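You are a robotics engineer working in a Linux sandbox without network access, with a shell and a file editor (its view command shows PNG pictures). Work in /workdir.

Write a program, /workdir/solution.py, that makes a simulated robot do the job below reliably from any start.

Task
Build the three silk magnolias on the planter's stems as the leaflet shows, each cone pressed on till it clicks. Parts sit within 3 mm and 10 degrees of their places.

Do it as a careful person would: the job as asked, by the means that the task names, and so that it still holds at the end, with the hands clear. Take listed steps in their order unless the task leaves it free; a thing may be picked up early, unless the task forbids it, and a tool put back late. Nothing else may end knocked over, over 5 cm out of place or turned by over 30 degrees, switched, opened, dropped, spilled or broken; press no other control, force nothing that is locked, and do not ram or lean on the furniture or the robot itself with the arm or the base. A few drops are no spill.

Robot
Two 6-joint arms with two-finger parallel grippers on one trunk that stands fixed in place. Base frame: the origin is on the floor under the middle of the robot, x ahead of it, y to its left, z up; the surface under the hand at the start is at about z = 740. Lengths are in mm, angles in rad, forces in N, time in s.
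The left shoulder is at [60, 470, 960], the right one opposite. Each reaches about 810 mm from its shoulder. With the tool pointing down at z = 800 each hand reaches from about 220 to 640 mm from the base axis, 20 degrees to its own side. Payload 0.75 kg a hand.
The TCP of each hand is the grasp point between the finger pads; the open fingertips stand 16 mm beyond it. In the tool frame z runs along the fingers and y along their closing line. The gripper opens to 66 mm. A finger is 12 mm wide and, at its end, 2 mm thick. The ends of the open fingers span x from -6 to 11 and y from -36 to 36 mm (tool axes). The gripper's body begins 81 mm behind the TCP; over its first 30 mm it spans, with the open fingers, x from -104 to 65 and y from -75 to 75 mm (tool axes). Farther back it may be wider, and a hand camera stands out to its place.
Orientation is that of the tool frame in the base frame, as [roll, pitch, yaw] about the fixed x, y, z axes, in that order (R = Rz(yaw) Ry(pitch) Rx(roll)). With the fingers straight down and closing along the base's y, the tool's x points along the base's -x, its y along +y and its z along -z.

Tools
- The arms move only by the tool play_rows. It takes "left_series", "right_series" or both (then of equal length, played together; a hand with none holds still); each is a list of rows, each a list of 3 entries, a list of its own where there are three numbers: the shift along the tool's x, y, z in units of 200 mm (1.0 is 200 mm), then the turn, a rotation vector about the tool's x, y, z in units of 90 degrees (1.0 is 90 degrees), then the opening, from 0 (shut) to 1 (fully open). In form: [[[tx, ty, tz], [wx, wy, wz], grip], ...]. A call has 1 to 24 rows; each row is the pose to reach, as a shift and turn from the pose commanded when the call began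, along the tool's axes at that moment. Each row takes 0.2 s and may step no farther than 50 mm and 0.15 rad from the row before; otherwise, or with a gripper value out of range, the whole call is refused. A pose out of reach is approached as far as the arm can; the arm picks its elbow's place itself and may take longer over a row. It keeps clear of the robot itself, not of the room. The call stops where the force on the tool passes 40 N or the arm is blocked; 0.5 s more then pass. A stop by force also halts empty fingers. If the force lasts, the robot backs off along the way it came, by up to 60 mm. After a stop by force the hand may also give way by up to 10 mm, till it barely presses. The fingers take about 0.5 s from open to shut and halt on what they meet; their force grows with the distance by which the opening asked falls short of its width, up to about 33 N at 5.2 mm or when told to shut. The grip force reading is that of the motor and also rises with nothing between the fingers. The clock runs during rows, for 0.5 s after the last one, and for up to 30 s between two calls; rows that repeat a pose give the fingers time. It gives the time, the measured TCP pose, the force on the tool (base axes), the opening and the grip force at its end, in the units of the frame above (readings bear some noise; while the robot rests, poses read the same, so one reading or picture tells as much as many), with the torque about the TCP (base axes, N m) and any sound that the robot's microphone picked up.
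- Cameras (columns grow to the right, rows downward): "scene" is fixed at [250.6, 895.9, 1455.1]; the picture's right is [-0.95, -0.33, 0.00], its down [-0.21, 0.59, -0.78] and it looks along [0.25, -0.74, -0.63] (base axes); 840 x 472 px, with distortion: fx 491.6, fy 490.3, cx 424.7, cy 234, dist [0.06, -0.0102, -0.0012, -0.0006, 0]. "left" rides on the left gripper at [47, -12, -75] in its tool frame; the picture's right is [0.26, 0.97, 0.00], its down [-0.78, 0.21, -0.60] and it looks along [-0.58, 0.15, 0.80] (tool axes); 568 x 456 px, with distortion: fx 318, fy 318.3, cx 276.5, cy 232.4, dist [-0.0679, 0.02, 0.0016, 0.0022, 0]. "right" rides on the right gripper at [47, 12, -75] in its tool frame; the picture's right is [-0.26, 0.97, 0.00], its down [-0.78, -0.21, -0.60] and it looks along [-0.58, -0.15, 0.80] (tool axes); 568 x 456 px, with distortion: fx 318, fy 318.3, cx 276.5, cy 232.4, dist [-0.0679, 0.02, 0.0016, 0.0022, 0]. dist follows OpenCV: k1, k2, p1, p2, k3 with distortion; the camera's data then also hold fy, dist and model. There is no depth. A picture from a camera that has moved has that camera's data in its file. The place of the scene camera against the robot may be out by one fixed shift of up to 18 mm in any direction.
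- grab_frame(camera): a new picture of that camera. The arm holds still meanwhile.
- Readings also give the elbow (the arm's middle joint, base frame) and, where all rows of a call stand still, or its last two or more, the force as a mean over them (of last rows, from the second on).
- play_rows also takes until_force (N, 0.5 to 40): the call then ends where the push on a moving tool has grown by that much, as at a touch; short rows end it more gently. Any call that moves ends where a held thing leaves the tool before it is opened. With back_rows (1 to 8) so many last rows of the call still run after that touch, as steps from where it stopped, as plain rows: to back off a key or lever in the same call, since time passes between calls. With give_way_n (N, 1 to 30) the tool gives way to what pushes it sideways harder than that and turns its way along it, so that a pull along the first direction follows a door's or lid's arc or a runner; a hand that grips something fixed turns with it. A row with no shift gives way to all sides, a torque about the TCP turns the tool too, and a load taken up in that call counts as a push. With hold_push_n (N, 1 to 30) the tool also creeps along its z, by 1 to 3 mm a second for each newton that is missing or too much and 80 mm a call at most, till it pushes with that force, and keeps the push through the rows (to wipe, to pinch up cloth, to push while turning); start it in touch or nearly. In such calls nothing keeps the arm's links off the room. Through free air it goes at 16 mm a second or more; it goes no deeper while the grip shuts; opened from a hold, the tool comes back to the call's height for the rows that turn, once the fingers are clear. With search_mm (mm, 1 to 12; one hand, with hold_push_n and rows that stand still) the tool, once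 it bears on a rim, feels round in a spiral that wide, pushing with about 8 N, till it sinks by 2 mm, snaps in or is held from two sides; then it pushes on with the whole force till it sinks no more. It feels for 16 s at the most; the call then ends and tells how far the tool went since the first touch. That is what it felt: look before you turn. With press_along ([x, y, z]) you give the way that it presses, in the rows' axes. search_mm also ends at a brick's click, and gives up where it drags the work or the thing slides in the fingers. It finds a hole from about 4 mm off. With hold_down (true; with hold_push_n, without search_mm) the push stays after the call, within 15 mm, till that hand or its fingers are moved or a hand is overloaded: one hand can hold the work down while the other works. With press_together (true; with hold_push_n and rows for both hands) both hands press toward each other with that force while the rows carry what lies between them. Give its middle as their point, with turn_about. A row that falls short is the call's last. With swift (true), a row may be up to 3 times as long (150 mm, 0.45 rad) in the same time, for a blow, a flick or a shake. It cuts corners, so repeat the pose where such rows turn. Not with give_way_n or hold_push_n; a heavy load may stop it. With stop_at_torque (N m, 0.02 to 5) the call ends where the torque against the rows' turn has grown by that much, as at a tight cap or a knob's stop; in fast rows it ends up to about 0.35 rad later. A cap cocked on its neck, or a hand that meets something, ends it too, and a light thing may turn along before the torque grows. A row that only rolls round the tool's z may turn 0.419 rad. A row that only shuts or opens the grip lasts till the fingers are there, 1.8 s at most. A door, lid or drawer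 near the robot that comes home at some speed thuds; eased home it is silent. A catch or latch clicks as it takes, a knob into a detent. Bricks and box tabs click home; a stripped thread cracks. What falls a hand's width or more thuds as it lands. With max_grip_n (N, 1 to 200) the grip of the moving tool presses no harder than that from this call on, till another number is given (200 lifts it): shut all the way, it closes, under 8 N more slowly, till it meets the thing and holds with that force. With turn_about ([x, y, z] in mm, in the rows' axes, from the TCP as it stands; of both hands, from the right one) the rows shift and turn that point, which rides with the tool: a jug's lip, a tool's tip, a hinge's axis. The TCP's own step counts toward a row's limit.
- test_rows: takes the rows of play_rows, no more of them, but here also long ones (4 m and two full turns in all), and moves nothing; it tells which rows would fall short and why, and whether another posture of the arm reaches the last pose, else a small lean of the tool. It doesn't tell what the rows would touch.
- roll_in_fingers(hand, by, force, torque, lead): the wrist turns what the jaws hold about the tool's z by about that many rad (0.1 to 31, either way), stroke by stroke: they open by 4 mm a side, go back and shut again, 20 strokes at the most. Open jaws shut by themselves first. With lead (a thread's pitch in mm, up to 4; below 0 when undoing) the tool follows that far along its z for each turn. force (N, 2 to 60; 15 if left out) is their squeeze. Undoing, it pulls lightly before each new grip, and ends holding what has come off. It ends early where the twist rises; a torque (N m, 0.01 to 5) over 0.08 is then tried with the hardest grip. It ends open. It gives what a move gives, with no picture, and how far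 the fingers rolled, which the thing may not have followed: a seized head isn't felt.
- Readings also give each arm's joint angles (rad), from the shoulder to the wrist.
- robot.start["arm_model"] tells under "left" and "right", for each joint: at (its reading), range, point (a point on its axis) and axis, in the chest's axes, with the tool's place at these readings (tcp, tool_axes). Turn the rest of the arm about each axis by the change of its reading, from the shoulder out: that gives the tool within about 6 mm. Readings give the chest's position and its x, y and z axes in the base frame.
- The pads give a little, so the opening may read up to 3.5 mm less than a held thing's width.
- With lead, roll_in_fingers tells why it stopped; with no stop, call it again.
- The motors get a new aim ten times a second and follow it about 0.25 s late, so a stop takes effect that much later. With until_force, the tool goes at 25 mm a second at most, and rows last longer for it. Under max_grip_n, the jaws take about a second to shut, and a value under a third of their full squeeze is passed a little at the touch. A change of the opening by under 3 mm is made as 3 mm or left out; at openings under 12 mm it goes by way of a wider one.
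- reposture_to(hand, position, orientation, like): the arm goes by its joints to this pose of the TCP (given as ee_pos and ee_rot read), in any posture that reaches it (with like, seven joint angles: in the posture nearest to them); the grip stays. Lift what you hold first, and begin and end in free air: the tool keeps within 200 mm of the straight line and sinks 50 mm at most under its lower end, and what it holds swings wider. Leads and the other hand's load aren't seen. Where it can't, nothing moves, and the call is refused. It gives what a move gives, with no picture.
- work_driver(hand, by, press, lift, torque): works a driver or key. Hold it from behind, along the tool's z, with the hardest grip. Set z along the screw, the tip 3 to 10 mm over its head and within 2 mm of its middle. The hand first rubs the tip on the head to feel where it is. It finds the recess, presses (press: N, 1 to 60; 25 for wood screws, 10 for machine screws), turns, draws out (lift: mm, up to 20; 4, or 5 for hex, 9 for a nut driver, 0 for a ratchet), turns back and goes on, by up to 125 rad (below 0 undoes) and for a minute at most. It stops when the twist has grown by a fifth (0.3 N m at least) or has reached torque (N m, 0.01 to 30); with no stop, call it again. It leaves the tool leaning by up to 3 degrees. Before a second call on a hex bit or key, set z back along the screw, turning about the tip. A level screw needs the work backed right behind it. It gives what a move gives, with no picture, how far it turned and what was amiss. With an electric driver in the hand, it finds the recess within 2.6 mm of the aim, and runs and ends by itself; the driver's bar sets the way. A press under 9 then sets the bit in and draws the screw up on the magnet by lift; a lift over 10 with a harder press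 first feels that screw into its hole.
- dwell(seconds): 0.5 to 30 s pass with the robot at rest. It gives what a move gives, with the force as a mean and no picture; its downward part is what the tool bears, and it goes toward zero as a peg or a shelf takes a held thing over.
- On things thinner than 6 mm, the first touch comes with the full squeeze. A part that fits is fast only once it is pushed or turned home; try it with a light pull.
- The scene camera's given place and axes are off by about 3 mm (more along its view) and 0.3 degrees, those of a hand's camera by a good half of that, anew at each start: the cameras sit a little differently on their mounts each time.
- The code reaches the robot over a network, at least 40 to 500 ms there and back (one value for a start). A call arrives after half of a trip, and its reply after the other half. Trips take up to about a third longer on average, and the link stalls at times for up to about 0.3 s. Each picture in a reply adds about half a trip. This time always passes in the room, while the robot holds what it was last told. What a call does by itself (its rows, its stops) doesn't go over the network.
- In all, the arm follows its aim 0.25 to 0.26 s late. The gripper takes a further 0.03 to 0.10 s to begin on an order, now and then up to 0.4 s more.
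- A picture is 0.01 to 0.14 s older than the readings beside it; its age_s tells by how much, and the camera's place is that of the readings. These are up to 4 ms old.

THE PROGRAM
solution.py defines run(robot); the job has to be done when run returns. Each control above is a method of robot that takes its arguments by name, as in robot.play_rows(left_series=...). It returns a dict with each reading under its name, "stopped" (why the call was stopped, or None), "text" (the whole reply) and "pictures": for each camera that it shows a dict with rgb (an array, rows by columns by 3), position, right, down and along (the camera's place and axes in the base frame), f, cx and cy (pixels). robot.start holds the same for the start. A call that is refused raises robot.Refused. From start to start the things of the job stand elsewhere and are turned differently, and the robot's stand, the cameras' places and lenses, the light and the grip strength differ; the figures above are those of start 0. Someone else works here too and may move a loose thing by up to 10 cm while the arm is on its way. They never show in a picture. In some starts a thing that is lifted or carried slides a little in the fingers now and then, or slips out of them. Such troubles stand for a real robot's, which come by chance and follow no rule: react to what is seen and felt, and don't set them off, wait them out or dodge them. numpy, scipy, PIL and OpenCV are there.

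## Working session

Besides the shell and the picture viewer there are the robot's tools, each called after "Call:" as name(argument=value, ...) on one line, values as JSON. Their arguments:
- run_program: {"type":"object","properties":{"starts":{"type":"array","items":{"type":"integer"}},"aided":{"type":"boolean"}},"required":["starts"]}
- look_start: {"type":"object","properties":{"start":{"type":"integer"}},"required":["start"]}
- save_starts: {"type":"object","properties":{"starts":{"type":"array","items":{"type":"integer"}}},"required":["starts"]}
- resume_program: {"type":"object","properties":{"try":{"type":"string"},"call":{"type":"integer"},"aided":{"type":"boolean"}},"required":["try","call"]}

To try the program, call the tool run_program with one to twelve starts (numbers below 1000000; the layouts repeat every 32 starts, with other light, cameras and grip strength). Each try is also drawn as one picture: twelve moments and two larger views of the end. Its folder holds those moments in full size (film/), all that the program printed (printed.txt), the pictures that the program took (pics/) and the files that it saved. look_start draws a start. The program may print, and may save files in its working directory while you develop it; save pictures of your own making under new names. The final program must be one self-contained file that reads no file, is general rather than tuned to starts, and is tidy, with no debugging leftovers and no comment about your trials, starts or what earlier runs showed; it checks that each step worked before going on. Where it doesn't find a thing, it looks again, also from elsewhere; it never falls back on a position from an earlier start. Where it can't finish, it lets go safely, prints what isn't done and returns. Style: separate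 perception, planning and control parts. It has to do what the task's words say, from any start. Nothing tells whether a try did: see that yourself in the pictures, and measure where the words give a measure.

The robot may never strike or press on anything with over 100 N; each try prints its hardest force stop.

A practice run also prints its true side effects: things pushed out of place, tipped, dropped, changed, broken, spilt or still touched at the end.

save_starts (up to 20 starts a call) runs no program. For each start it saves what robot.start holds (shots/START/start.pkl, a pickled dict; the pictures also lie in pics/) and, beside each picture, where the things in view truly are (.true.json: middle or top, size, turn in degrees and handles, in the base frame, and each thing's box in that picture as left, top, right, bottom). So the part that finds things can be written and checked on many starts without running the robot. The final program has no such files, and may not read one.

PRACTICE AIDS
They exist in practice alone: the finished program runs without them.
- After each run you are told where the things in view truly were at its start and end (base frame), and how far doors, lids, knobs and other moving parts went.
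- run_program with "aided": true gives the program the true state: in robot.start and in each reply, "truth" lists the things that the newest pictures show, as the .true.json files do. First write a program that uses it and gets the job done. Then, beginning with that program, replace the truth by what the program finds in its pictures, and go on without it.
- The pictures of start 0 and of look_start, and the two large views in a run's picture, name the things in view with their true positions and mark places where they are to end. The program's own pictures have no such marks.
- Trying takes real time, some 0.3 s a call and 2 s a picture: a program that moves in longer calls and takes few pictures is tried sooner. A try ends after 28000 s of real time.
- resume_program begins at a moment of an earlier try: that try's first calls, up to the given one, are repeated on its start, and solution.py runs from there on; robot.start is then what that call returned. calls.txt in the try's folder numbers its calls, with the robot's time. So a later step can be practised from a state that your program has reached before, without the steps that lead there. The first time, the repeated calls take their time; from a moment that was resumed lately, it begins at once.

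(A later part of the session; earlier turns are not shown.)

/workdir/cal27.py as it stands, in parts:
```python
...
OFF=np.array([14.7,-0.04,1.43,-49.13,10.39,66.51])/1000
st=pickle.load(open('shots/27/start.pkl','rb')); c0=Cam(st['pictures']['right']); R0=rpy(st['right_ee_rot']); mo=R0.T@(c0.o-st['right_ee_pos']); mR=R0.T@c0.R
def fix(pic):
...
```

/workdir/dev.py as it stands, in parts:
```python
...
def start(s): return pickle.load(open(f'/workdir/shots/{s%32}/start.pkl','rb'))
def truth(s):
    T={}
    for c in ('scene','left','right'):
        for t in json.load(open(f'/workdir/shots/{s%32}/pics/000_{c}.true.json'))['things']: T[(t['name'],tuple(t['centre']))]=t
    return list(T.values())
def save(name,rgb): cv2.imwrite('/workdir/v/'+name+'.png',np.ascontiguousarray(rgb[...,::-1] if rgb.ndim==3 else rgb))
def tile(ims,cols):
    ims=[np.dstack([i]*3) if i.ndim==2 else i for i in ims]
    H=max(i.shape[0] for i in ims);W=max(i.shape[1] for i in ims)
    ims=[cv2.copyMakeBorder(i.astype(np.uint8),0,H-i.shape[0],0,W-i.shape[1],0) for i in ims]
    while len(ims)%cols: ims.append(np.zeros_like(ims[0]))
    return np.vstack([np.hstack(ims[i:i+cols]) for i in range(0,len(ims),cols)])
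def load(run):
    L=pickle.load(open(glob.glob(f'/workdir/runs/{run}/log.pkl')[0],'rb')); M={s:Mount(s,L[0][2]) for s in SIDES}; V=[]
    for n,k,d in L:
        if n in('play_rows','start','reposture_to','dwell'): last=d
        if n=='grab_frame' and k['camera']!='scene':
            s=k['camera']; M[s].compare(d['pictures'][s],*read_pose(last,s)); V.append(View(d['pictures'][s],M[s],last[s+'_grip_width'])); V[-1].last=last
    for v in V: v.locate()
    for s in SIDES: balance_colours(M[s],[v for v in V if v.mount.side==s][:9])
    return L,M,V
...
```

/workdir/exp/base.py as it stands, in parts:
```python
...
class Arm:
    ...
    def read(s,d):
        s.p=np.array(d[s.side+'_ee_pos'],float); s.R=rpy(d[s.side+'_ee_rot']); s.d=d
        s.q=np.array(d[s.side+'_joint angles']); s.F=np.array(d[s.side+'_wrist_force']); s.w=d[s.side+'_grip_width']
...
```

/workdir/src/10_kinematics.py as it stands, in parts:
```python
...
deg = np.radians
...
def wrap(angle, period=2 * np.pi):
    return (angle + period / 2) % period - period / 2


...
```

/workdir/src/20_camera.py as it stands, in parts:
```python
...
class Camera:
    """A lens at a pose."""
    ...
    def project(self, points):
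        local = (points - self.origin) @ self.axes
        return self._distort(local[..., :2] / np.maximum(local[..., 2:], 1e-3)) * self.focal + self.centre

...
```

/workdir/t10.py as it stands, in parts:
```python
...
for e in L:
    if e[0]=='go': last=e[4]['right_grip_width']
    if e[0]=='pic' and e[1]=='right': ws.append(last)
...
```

View /workdir/v/a.png

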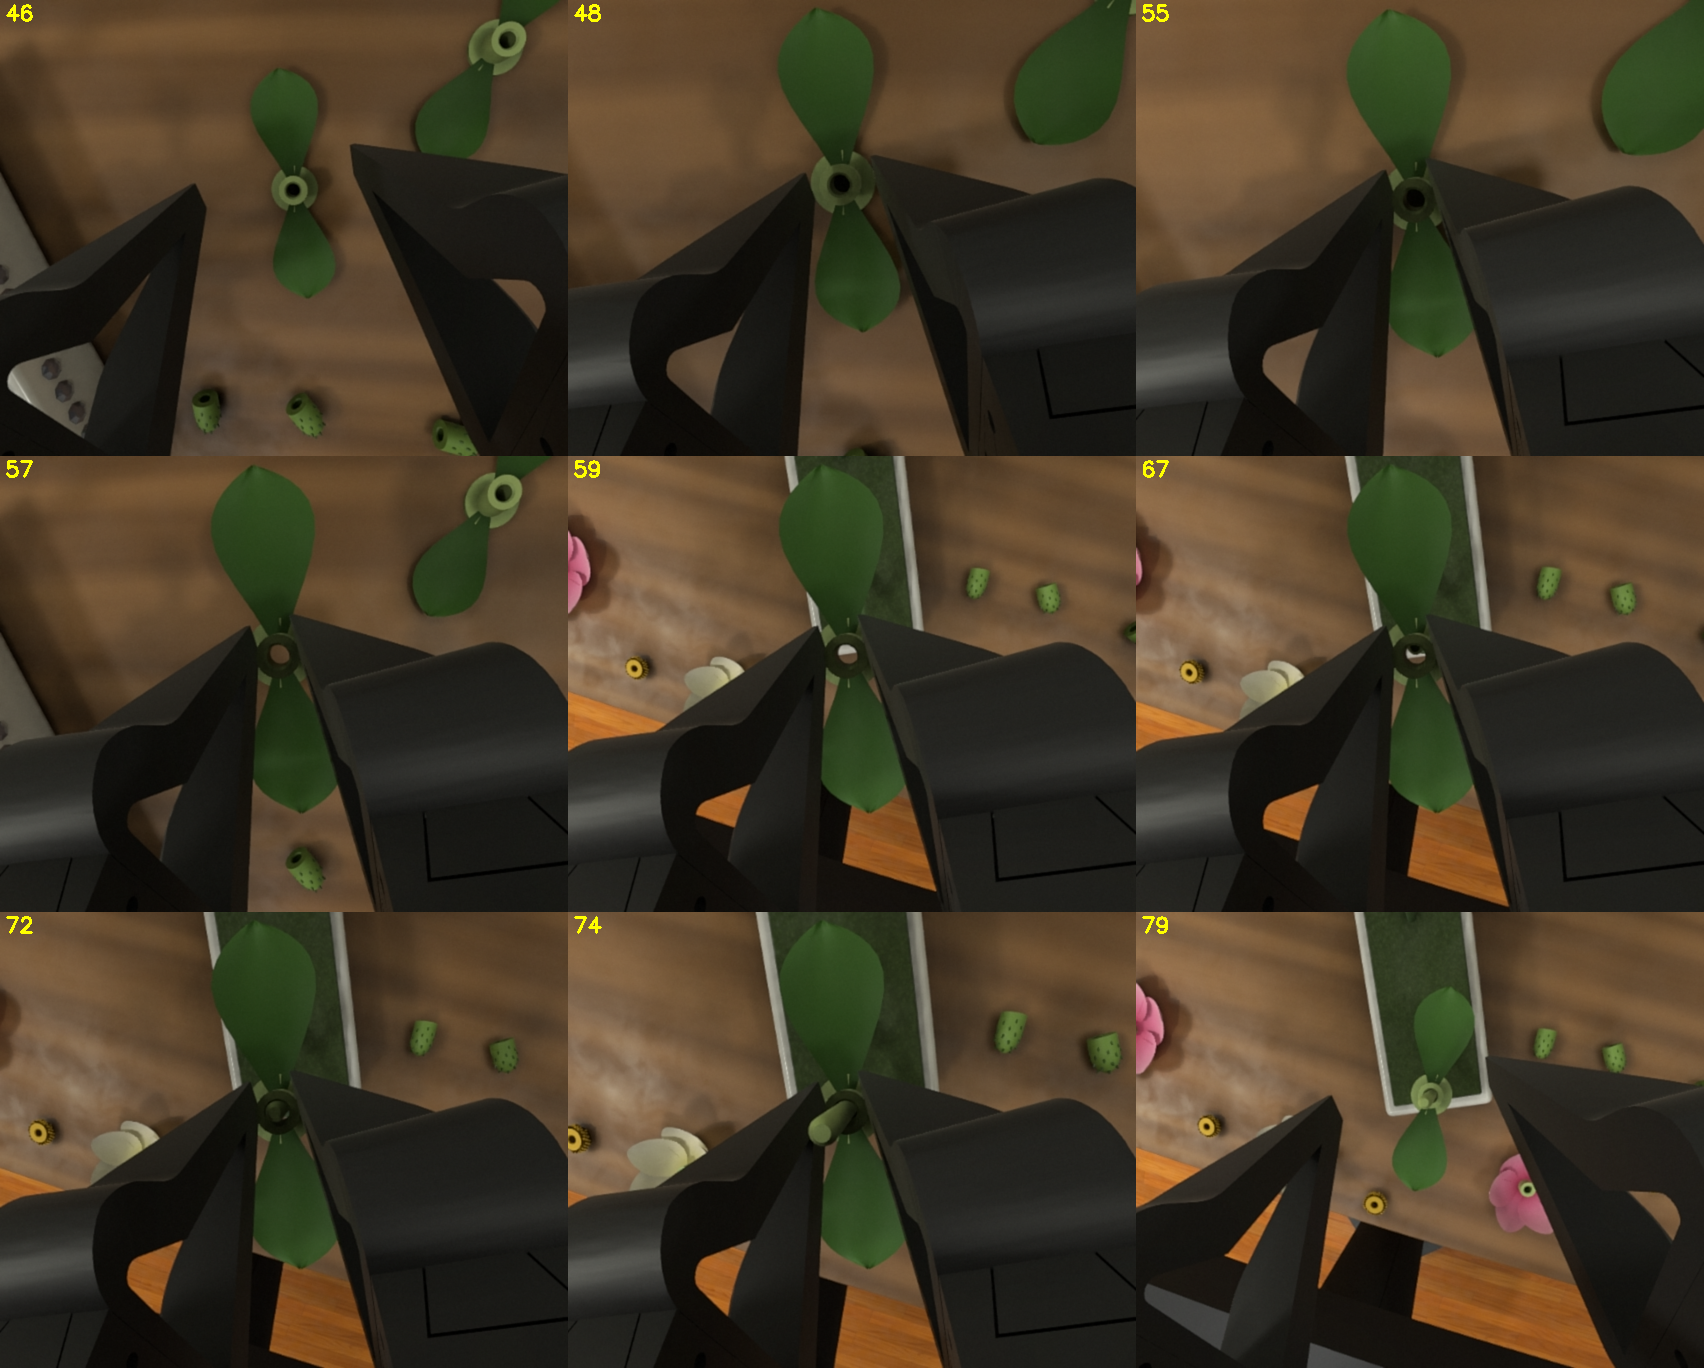

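```bash
cd /workdir; cat > t.py <<'E'
exec(open('dev.py').read())
L=pickle.load(open(f'runs/013_start7/log.pkl','rb'))
def im(i):
    n,k,d=L[i]; a=np.array(d['pictures'][k['camera']]['rgb']).copy(); cv2.putText(a,str(i),(5,20),0,.7,(255,255,0),2); return a
for i in range(66,83):
    n,k,d=L[i]; print(i,n,d.get('right_ee_pos'),d.get('right_grip_width'),d.get('right_wrist_force'),[(t['name'],t['centre'],t['yaw']) for t in d.get('truth',[]) if t['centre'][2]>800 and t['name']!='leaflet'])
print(L[76][2]['truth'][:3])
save('a',tile([im(i) for i in (76,82,84,92,95,103,110,112,115)],3))
E
python3 t.py
```

```text
66 play_rows [399.2, -24.6, 936.1] 12.7 [1.8, 3.9, -2.4] [('stem planter', [518.0, 29.0, 847.0], -156.0), ('leaf pair', [404.0, -23.0, 919.0], 23.0)]
67 grab_frame None None None [('stem planter', [518.0, 29.0, 847.0], -156.0), ('leaf pair', [404.0, -23.0, 919.0], 23.0)]
68 play_rows [399.9, -24.0, 933.0] 12.7 [-0.8, -0.4, 3.0] [('stem planter', [518.0, 29.0, 847.0], -156.0), ('leaf pair', [404.0, -22.0, 916.0], 23.0)]
69 play_rows [399.7, -24.1, 931.0] 12.7 [-1.2, -0.9, 4.0] [('stem planter', [518.0, 29.0, 847.0], -156.0), ('leaf pair', [404.0, -22.0, 914.0], 23.0)]
70 grab_frame None None None [('stem planter', [518.0, 29.0, 847.0], -156.0), ('leaf pair', [404.0, -22.0, 914.0], 23.0)]
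71 play_rows [400.3, -23.9, 916.0] 12.7 [2.8, 3.0, 4.6] [('stem planter', [518.0, 29.0, 847.0], -156.0), ('leaf pair', [405.0, -22.0, 899.0], 23.0)]
72 grab_frame None None None [('stem planter', [518.0, 29.0, 847.0], -156.0), ('leaf pair', [405.0, -22.0, 899.0], 23.0)]
73 play_rows [400.4, -23.8, 880.8] 12.7 [1.5, 1.7, 3.4] [('stem planter', [518.0, 29.0, 847.0], -156.0), ('leaf pair', [404.0, -22.0, 863.0], 23.0)]
74 grab_frame None None None [('stem planter', [518.0, 29.0, 847.0], -156.0), ('leaf pair', [404.0, -22.0, 863.0], 23.0)]
75 play_rows [400.4, -23.9, 880.6] 20.7 [0.1, 0.6, 0.0] [('stem planter', [518.0, 29.0, 847.0], -156.0), ('leaf pair', [405.0, -21.0, 861.0], 6.0)]
76 grab_frame None None None [('stem planter', [518.0, 29.0, 847.0], -156.0), ('leaf pair', [405.0, -21.0, 861.0], 6.0)]
77 play_rows [399.7, -22.3, 953.9] 20.7 [0.4, 0.6, -6.3] [('stem planter', [518.0, 29.0, 847.0], -156.0), ('leaf pair', [405.0, -21.0, 861.0], 6.0)]
78 play_rows [399.9, -22.4, 956.0] 49.7 [0.3, -0.8, -5.6] [('stem planter', [518.0, 29.0, 847.0], -156.0), ('leaf pair', [405.0, -21.0, 861.0], 6.0)]
79 grab_frame None None None [('stem planter', [518.0, 29.0, 847.0], -156.0), ('leaf pair', [405.0, -21.0, 861.0], 6.0)]
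80 play_rows [363.2, -443.0, 1072.0] 65.7 [8.6, -0.1, 2.8] [('stem planter', [518.0, 29.0, 847.0], -156.0), ('leaf pair', [405.0, -21.0, 861.0], 6.0)]
81 play_rows [363.0, -442.9, 1072.3] 65.7 [7.1, -0.5, 2.8] [('stem planter', [518.0, 29.0, 847.0], -156.0), ('leaf pair', [405.0, -21.0, 861.0], 6.0)]
82 grab_frame None None None [('stem planter', [518.0, 29.0, 847.0], -156.0), ('leaf pair', [405.0, -21.0, 861.0], 6.0)]
[{'name': 'stem planter', 'centre': [518.0, 29.0, 847.0], 'size': [280.0, 85.0, 214.0], 'yaw': -156.0, 'tilt': 0, 'foot_top_z': [740.0, 954.0]}, {'name': 'leaf pair', 'centre': [587.0, 243.0, 746.0], 'size': [118.0, 33.0, 12.0], 'yaw': 121.0, 'tilt': 0, 'foot_top_z': [740.0, 752.0]}, {'name': 'wide petal ring', 'centre': [324.0, 452.0, 751.0], 'size': [109.0, 103.0, 23.0], 'yaw': 6.0, 'tilt': 0, 'foot_top_z': [740.0, 763.0]}]
```

View /workdir/v/a.png

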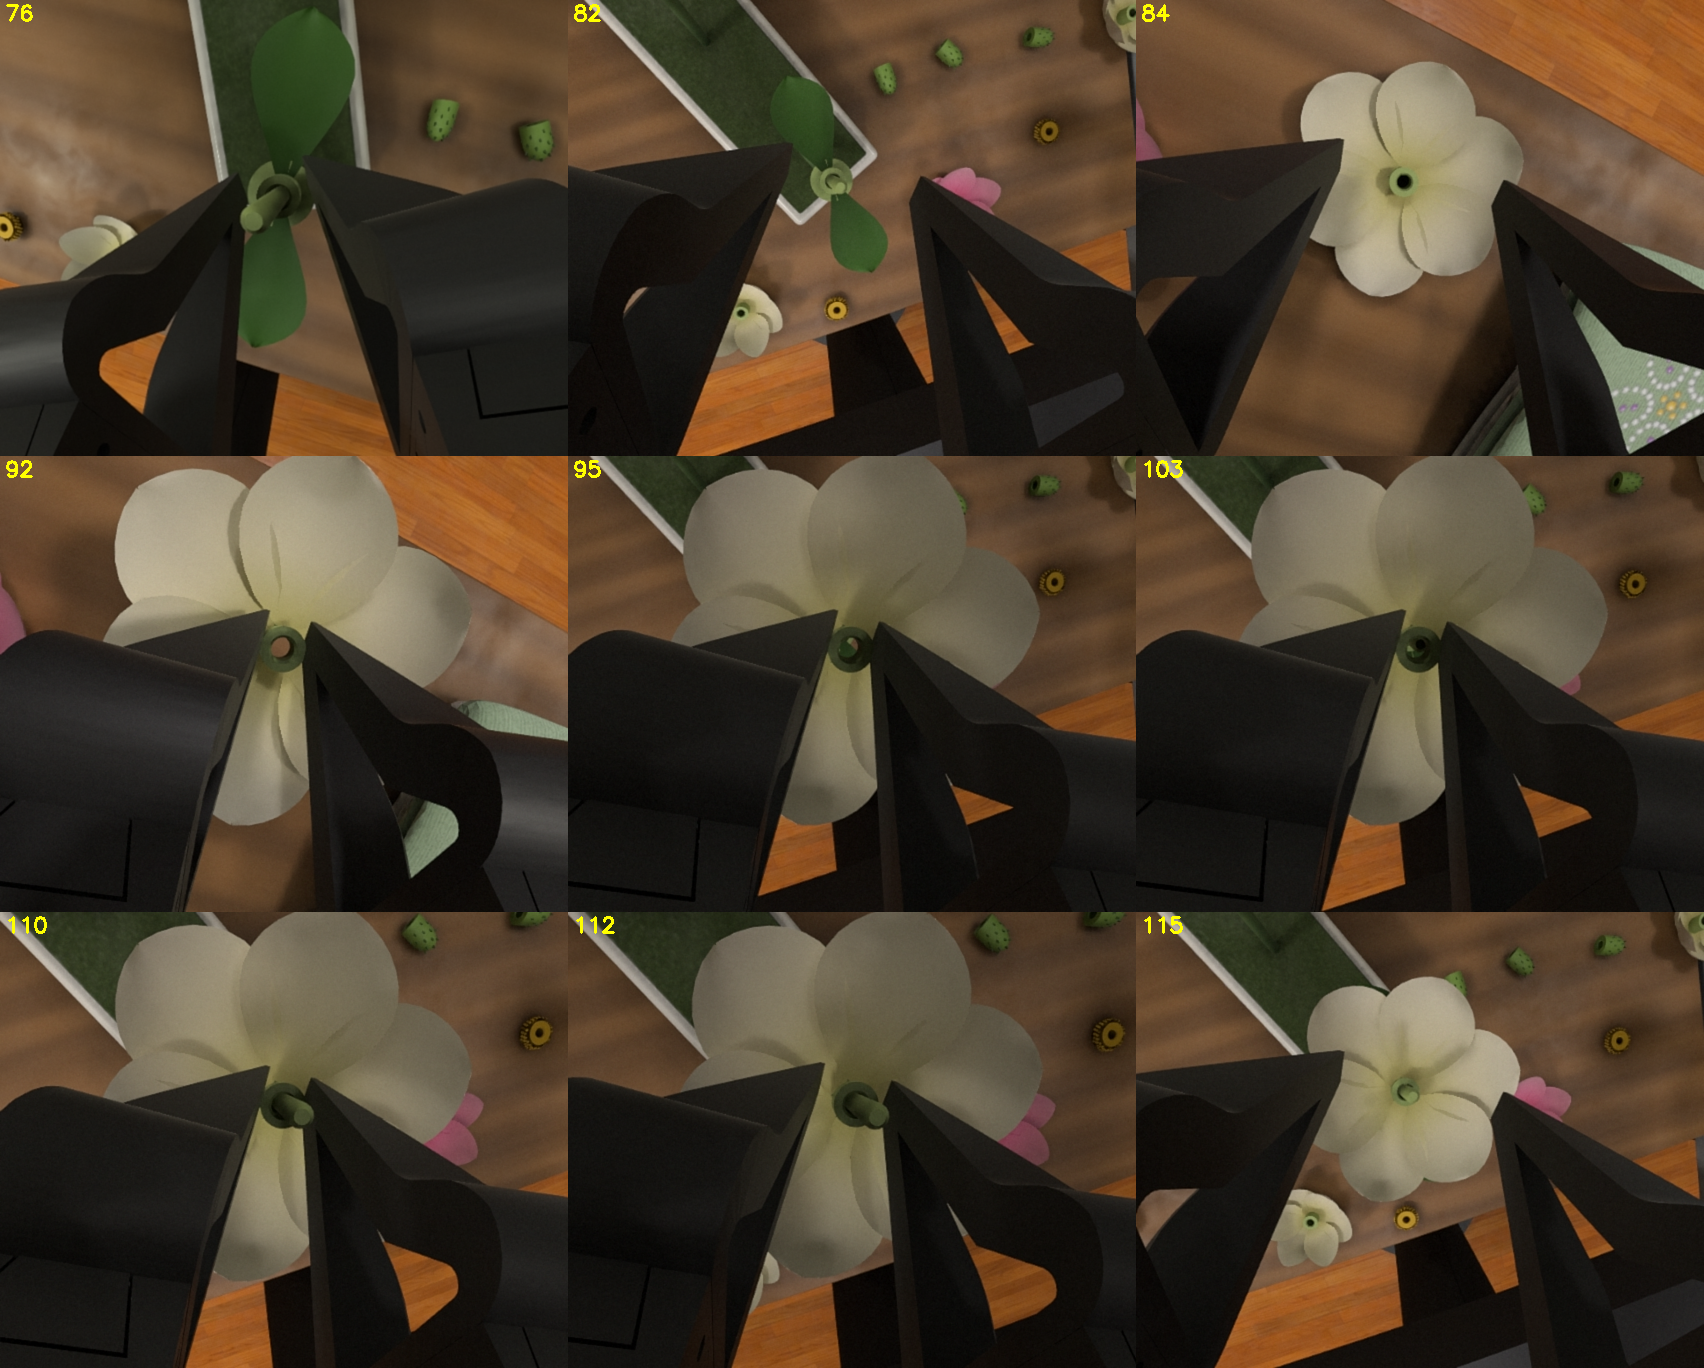

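```bash
cd /workdir; cat > t.py <<'E'
exec(open('dev.py').read())
for r in ('7','25','27'):
    L=pickle.load(open(f'runs/013_start{r}/log.pkl','rb')); last=None
    N={int(l.split()[0]):l.split()[1] for l in open(f'runs/013_start{r}/notes.txt')}
    for i,(n,k,d) in enumerate(L):
        if n!='grab_frame' or i<44: continue
        T=d['truth']; pl=[t for t in T if t['name']=='stem planter']
        if pl: py=pl[0]['yaw']
        cur=[(t['name'][:4],int(t['centre'][2]),int(wrap(t['yaw']-py,180 if 'leaf' in t['name'] else 60)),t['tilt']) for t in T if t['centre'][2]>850 and t['name']!='leaflet']
        if N.get(i) in('over','seated','open','done','trimmed'): print(r,i,N.get(i),cur)
E
python3 t.py
```

```text
7 59 over [('leaf', 934, -1, 1)]
7 67 trimmed [('leaf', 919, -1, 1)]
7 74 seated [('leaf', 863, -1, 1)]
7 76 open [('leaf', 861, -18, 0)]
7 79 done [('leaf', 861, -18, 0)]
7 95 over [('wide', 939, 0, 0), ('leaf', 861, -18, 0)]
7 103 trimmed [('wide', 924, 1, 0), ('leaf', 861, -18, 0)]
7 110 seated [('wide', 881, 0, 0), ('leaf', 861, -18, 0)]
7 112 open [('wide', 878, 0, 0), ('leaf', 861, -18, 0)]
7 115 done [('wide', 878, 0, 0), ('leaf', 861, -18, 0)]
7 130 over [('wide', 878, 0, 0), ('leaf', 861, -18, 0), ('narr', 943, -1, 1)]
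7 138 trimmed [('wide', 878, 0, 0), ('leaf', 861, -18, 0), ('narr', 930, -1, 0)]
7 145 seated [('wide', 878, 0, 0), ('leaf', 861, -18, 0), ('narr', 896, -1, 0)]
7 147 open [('wide', 878, 0, 0), ('leaf', 861, -18, 0), ('narr', 895, -2, 0)]
7 150 done [('wide', 878, 0, 0), ('leaf', 861, -18, 0), ('narr', 895, -2, 0)]
7 165 over [('wide', 878, 0, 0), ('stam', 933, -19, 0), ('leaf', 861, -18, 0), ('narr', 895, -2, 0)]
7 173 trimmed [('wide', 878, 0, 0), ('stam', 917, -19, 0), ('leaf', 861, -18, 0), ('narr', 895, -2, 0)]
7 178 seated [('wide', 878, 0, 0), ('stam', 900, -19, 0), ('leaf', 861, -18, 0), ('narr', 895, -2, 0)]
7 180 open [('wide', 878, 0, 0), ('stam', 896, -19, 0), ('leaf', 861, -18, 0), ('narr', 895, -2, 0)]
7 183 done [('wide', 878, 0, 0), ('stam', 896, -19, 0), ('leaf', 861, -18, 0), ('narr', 895, -2, 0)]
7 201 over [('wide', 878, 0, 0), ('stam', 896, -19, 0), ('leaf', 861, -18, 0), ('narr', 895, -2, 0), ('flow', 941, 14, 1)]
7 209 trimmed [('wide', 878, 0, 0), ('stam', 896, -19, 0), ('leaf', 861, -18, 0), ('narr', 895, -2, 0), ('flow', 924, 14, 1)]
7 224 open [('wide', 878, 0, 0), ('stam', 896, -19, 0), ('leaf', 861, -18, 0), ('narr', 895, -2, 0), ('flow', 914, 14, 0)]
7 227 done [('wide', 878, 0, 0), ('stam', 896, -19, 0), ('leaf', 861, -18, 0), ('narr', 895, -2, 0), ('flow', 914, 14, 0)]
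25 57 over [('leaf', 934, -1, 1)]
25 63 trimmed [('leaf', 918, -1, 1)]
25 70 seated [('leaf', 864, -1, 1)]
25 72 open [('leaf', 861, -1, 0)]
25 75 done [('leaf', 861, -1, 0)]
25 89 over [('leaf', 861, -1, 0), ('wide', 940, 0, 1)]
25 94 trimmed [('leaf', 861, -1, 0), ('wide', 923, 0, 1)]
25 101 seated [('leaf', 861, -1, 0), ('wide', 880, 1, 4)]
25 103 open [('leaf', 861, -1, 0), ('wide', 878, 1, 0)]
25 106 done [('leaf', 861, -1, 0), ('wide', 878, 1, 0)]
25 122 over [('leaf', 861, -1, 0), ('wide', 878, 1, 0), ('narr', 947, 1, 1)]
25 124 trimmed [('leaf', 861, -1, 0), ('wide', 878, 1, 0), ('narr', 930, 1, 0)]
25 131 seated [('leaf', 861, -1, 0), ('wide', 878, 1, 0), ('narr', 899, 2, 1)]
25 133 open [('leaf', 861, -1, 0), ('wide', 878, 1, 0), ('narr', 895, 2, 1)]
25 136 done [('leaf', 861, -1, 0), ('wide', 878, 1, 0), ('narr', 895, 0, 0)]
25 154 over [('leaf', 861, -1, 0), ('wide', 878, 1, 0), ('stam', 933, -18, 0), ('narr', 895, 0, 0)]
25 156 trimmed [('leaf', 861, -1, 0), ('wide', 878, 1, 0), ('stam', 918, -17, 0), ('narr', 895, 0, 0)]
25 161 seated [('leaf', 861, -1, 0), ('wide', 878, 1, 0), ('stam', 897, -18, 0), ('narr', 895, 0, 0)]
25 163 open [('leaf', 861, -1, 0), ('wide', 878, 1, 0), ('stam', 896, -18, 0), ('narr', 895, 0, 0)]
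25 166 done [('leaf', 861, -1, 0), ('wide', 878, 1, 0), ('stam', 896, -18, 0), ('narr', 895, 0, 0)]
25 182 over [('leaf', 861, -1, 0), ('wide', 878, 1, 0), ('stam', 896, -18, 0), ('narr', 895, 0, 0), ('flow', 942, -2, 0)]
25 190 trimmed [('leaf', 861, -1, 0), ('wide', 878, 1, 0), ('stam', 896, -18, 0), ('narr', 895, 0, 0), ('flow', 924, -2, 1)]
25 205 open [('leaf', 861, -1, 0), ('wide', 878, 1, 0), ('stam', 896, -18, 0), ('narr', 895, 0, 0), ('flow', 914, 1, 0)]
25 208 done [('leaf', 861, -1, 0), ('wide', 878, 1, 0), ('stam', 896, -18, 0), ('narr', 895, 0, 0), ('flow', 914, 1, 0)]
27 58 over [('leaf', 936, 0, 0)]
27 66 trimmed [('leaf', 920, 0, 0)]
27 73 seated [('leaf', 864, 1, 0)]
27 75 open [('leaf', 861, 1, 0)]
27 78 done [('leaf', 861, 1, 0)]
27 96 over [('leaf', 861, 1, 0), ('wide', 943, 1, 0)]
27 104 trimmed [('leaf', 861, 1, 0), ('wide', 928, 1, 0)]
27 111 seated [('leaf', 861, 0, 0), ('wide', 883, -1, 0)]
27 113 open [('leaf', 861, 0, 0), ('wide', 878, -1, 0)]
27 116 done [('leaf', 861, 0, 0), ('wide', 878, -1, 0)]
27 135 over [('leaf', 861, 0, 0), ('wide', 878, -1, 0), ('narr', 944, 0, 0)]
27 141 trimmed [('leaf', 861, 0, 0), ('wide', 878, -1, 0), ('narr', 928, 0, 1)]
27 148 seated [('leaf', 861, 0, 0), ('wide', 878, -1, 0), ('narr', 897, 0, 0)]
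27 150 open [('leaf', 861, 0, 0), ('wide', 878, -1, 0), ('narr', 895, 0, 0)]
27 153 done [('leaf', 861, 0, 0), ('wide', 878, -1, 0), ('narr', 895, 0, 0)]
27 170 over [('leaf', 861, 0, 0), ('stam', 933, 16, 0), ('wide', 878, -1, 0), ('narr', 895, 0, 0)]
27 175 trimmed [('leaf', 861, 0, 0), ('stam', 919, 16, 0), ('wide', 878, -1, 0), ('narr', 895, 0, 0)]
27 180 seated [('leaf', 861, 0, 0), ('stam', 896, 16, 0), ('wide', 878, -1, 0), ('narr', 895, 0, 0)]
27 182 open [('leaf', 861, 0, 0), ('stam', 896, 17, 0), ('wide', 878, 0, 0), ('narr', 895, 1, 0)]
27 185 done [('leaf', 861, 0, 0), ('stam', 896, 17, 0), ('wide', 878, 0, 0), ('narr', 895, 1, 0)]
27 222 over [('leaf', 861, 0, 0), ('stam', 896, 17, 0), ('wide', 878, 0, 0), ('narr', 895, 1, 0), ('flow', 935, -28, 2)]
27 230 trimmed [('leaf', 861, 0, 0), ('stam', 896, 17, 0), ('wide', 878, 0, 0), ('narr', 895, 1, 0), ('flow', 919, -28, 2)]
27 245 open [('leaf', 861, 0, 0), ('stam', 896, 17, 0), ('wide', 878, 0, 0), ('narr', 895, 1, 0), ('flow', 914, -28, 0)]
27 248 done [('leaf', 861, 0, 0), ('stam', 896, 17, 0), ('wide', 878, 0, 0), ('narr', 895, 1, 0), ('flow', 914, -28, 0)]
```

```bash
cd /workdir; cat > t2.py <<'E'
exec(open('dev.py').read())
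L=pickle.load(open(f'runs/013_start7/log.pkl','rb'))
def im(i):
    n,k,d=L[i]; a=np.array(d['pictures'][k['camera']]['rgb']).copy(); cv2.putText(a,str(i),(5,20),0,.7,(255,255,0),2); return a
save('a',tile([im(i) for i in (120,128,138,150,163,173,178,183,186)],3))
save('b',tile([im(i) for i in (188,190,197,199,201,209,212,221,227)],3))
E
python3 t2.py
```

```text
(no output)
```

View /workdir/v/a.png

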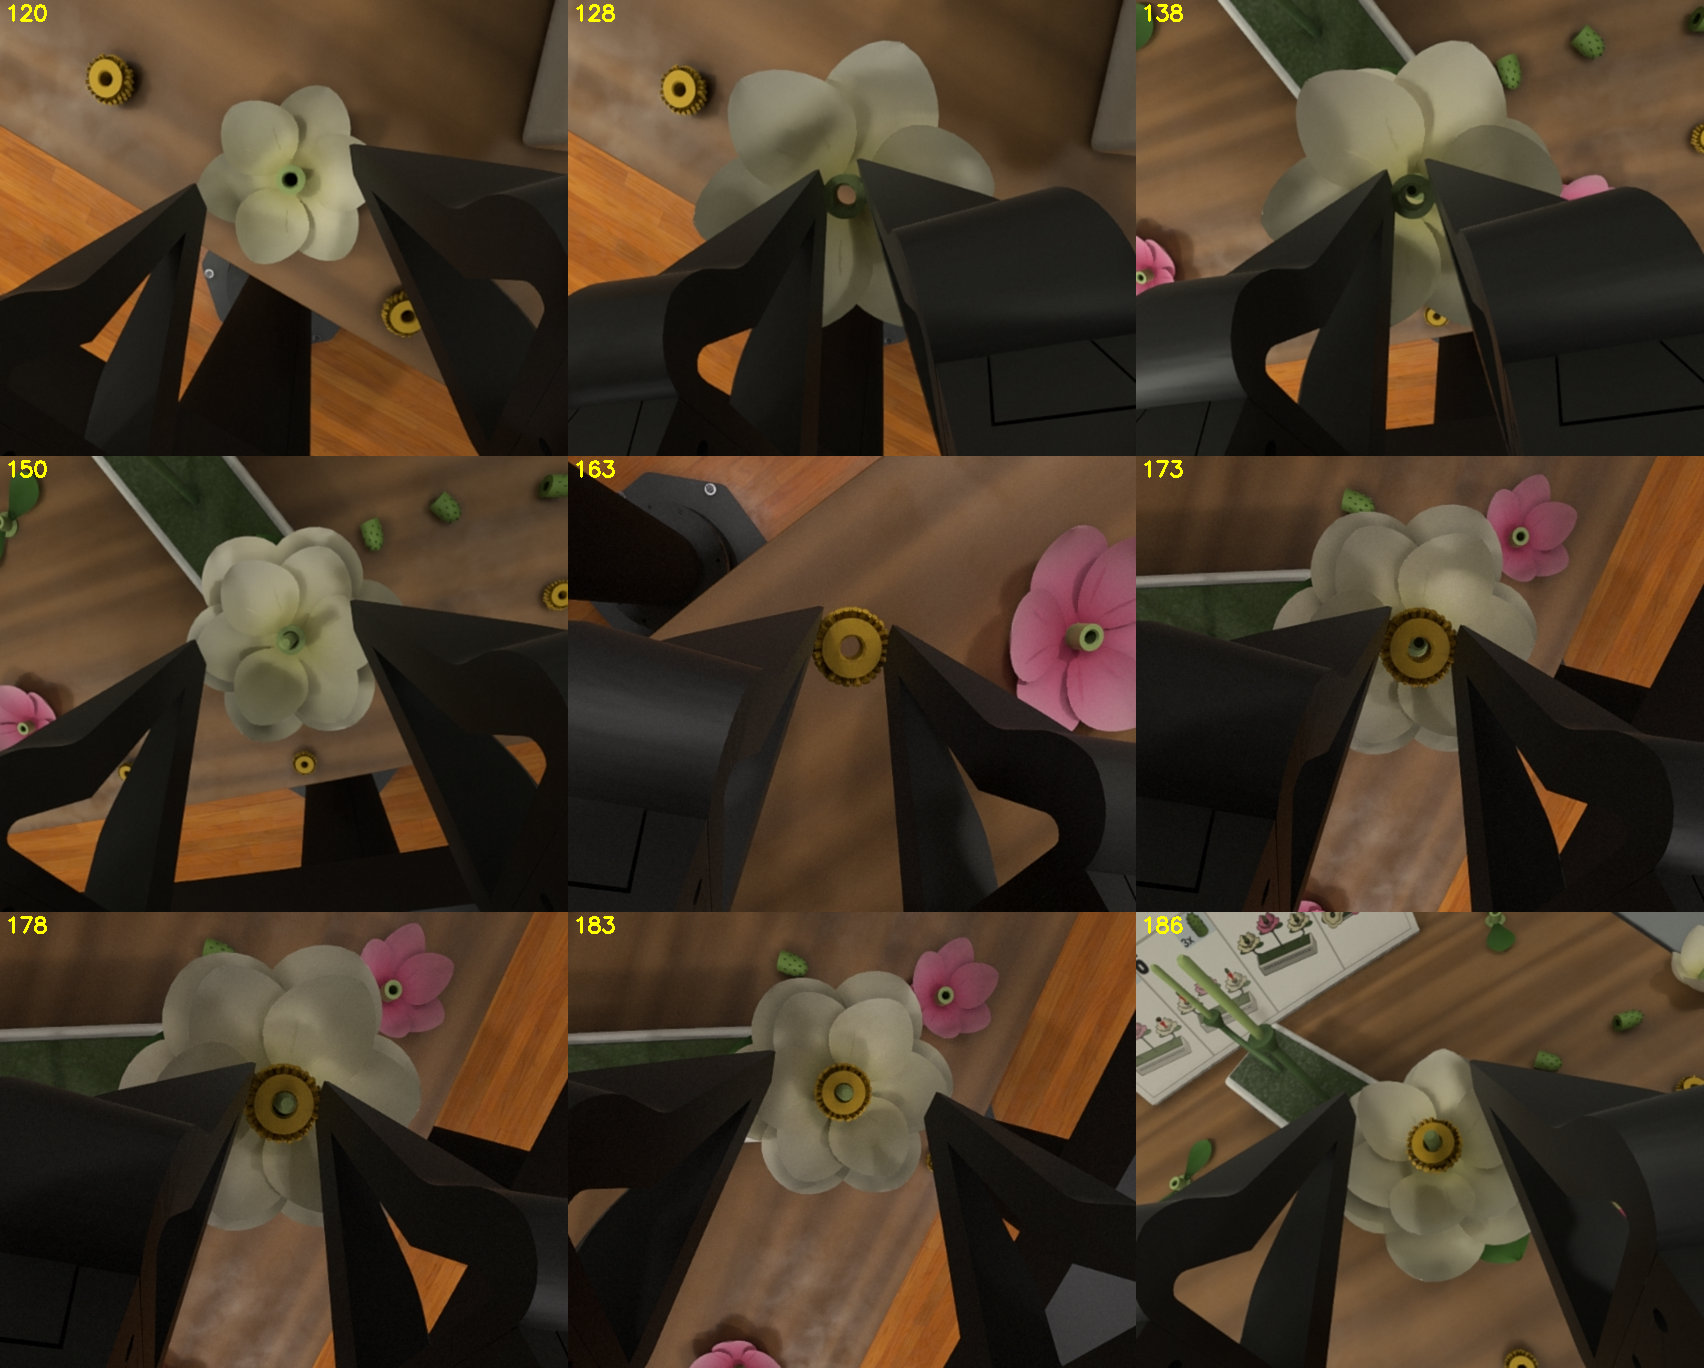

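View /workdir/v/b.png

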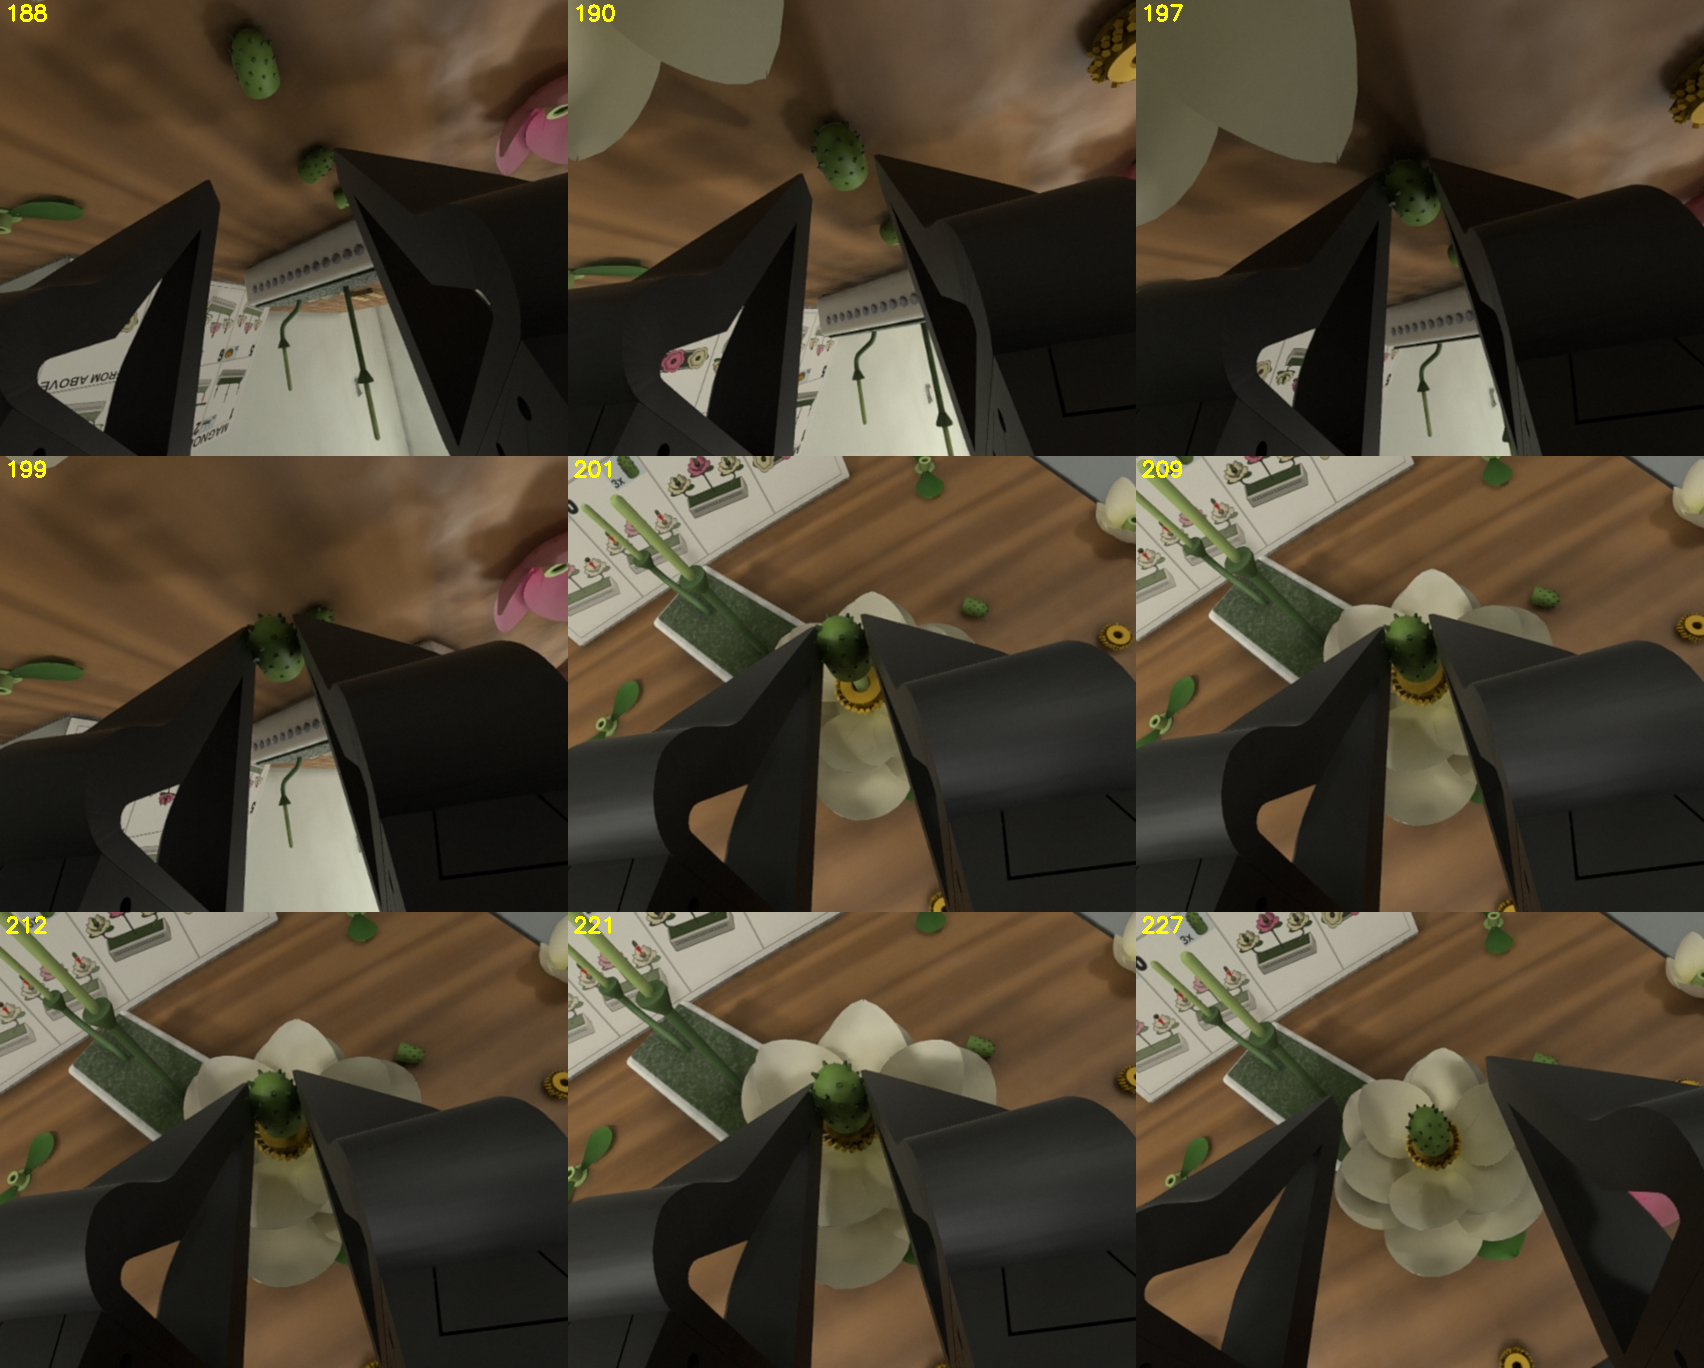

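```bash
cd /workdir; ls v | head -80; cat > t2.py <<'E'
exec(open('dev.py').read())
ims=[]
for s in range(32):
    p=start(s)['pictures']['scene']; t=[t for t in truth(s) if t['name']=='leaflet']
    if not t: continue
    t=t[0]; c=np.array(t['centre']); cam=Camera(p)
    yaw=deg(t['yaw']); 
    if s<2: print(t)
    T=[x for x in json.load(open(f'shots/{s}/pics/000_scene.true.json'))['things'] if x['name']=='leaflet']
    if not T: continue
    b=[k for k in T[0] if 'box' in k]; l,u,r,d=map(int,T[0][b[0]])
    a=np.array(p['rgb'])[max(u,0):d,max(l,0):r]; a=cv2.resize(a,(280,200),interpolation=cv2.INTER_CUBIC); cv2.putText(a,str(s),(5,20),0,.7,(255,255,0),2); ims.append(a)
save('a',tile(ims,6))
E
python3 t2.py
```

```text
a.png
b.png
m.png
mask_left.npy
mask_right.npyTraceback (most recent call last):
  File "/workdir/t2.py", line 13, in <module>
    save('a',tile(ims,6))
             ~~~~^^^^^^^
  File "<string>", line 13, in tile
ValueError: max() iterable argument is empty
```

View /workdir/v/a.png

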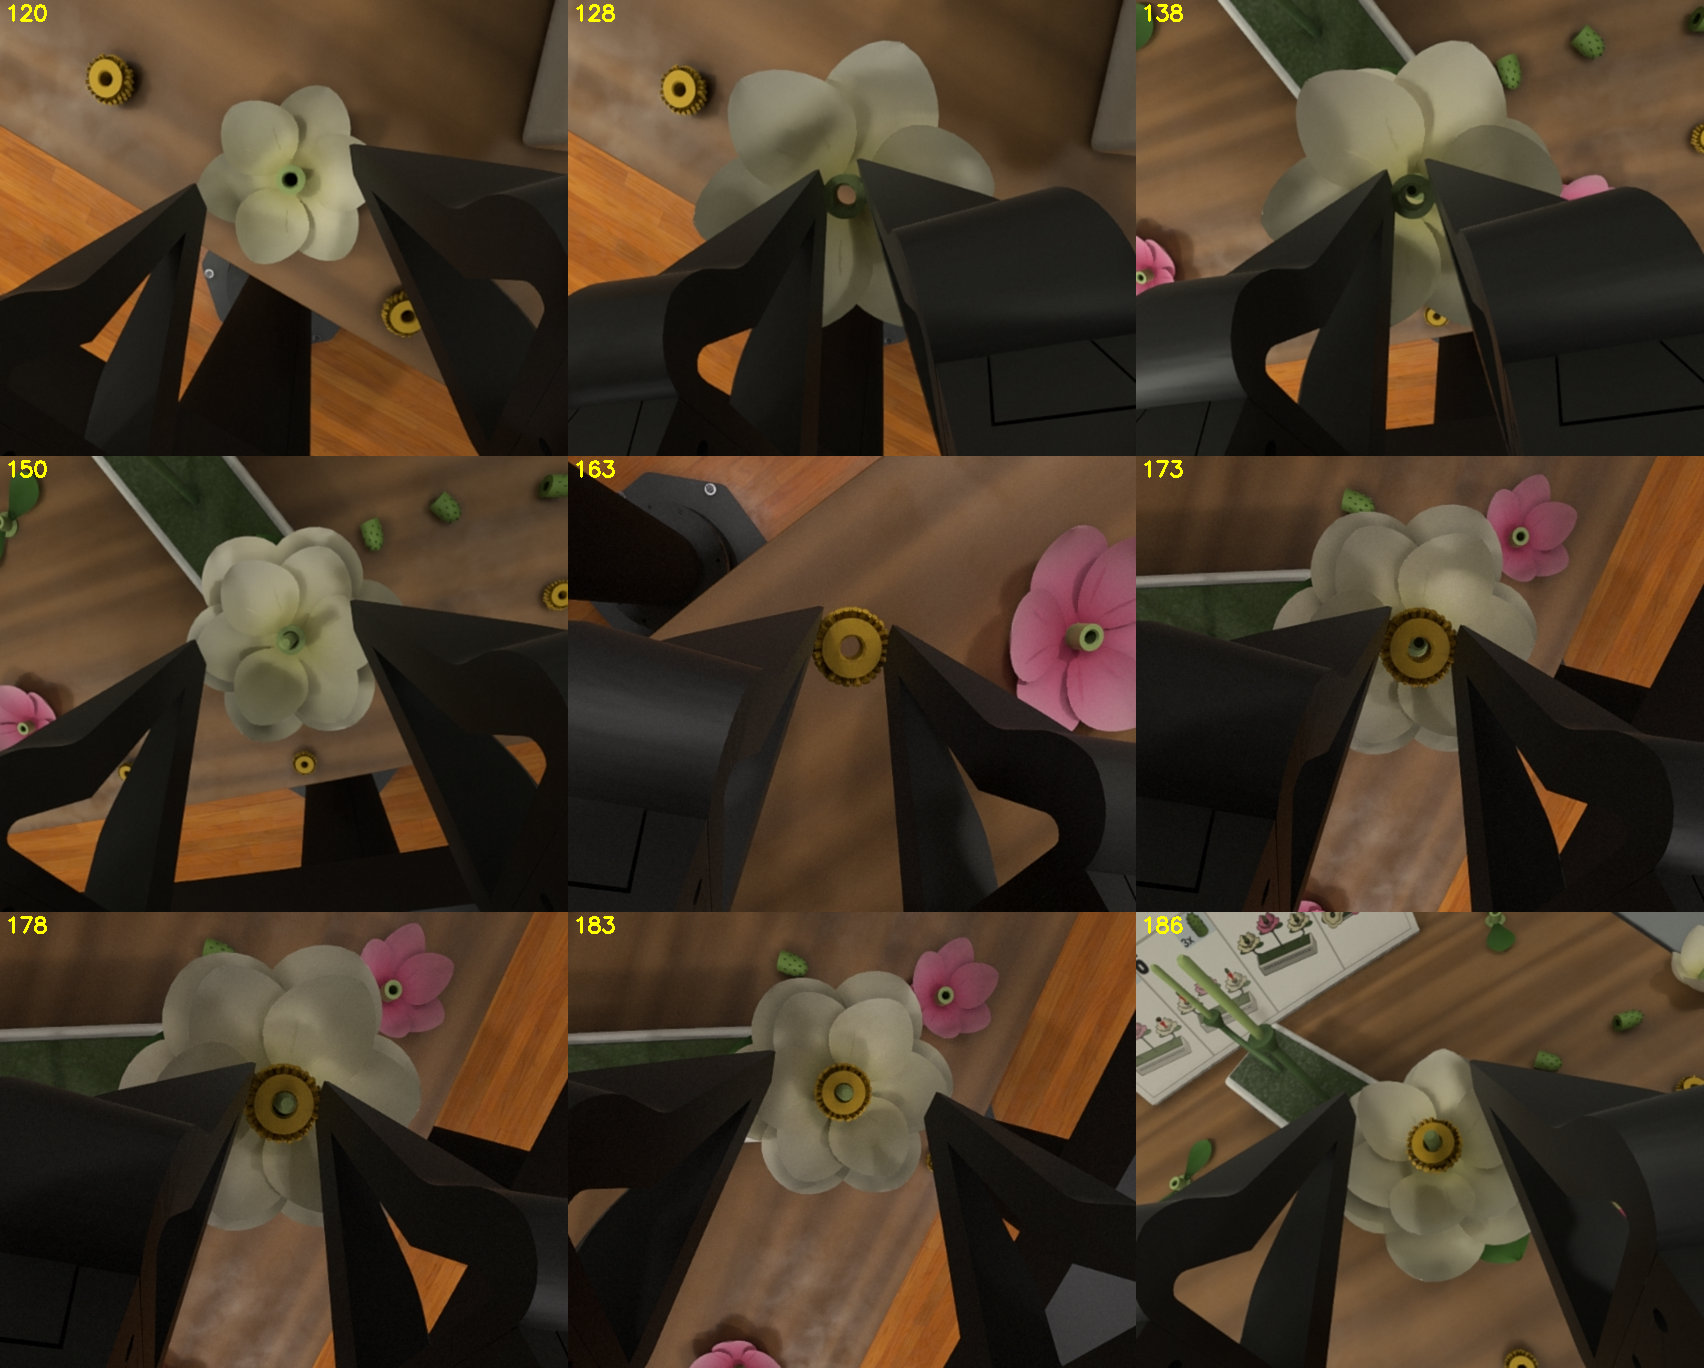

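```bash
cd /workdir; cat > t2.py <<'E'
exec(open('dev.py').read())
ims=[]
for s in range(32):
    p=start(s)['pictures']['scene']; cam=Camera(p)
    u=np.linspace(300,-300,300); w=np.linspace(1,0,150)
    P=np.stack([760+100*w[:,None]+0*u,u+0*w[:,None],745+255*w[:,None]+0*u],-1)
    a=cv2.remap(np.array(p['rgb']),cam.project(P).astype(np.float32),None,cv2.INTER_CUBIC); cv2.putText(a,str(s),(5,20),0,.6,(255,255,0),2); ims.append(a)
save('c',tile(ims,5))
E
python3 t2.py
```

```text
(no output)
```

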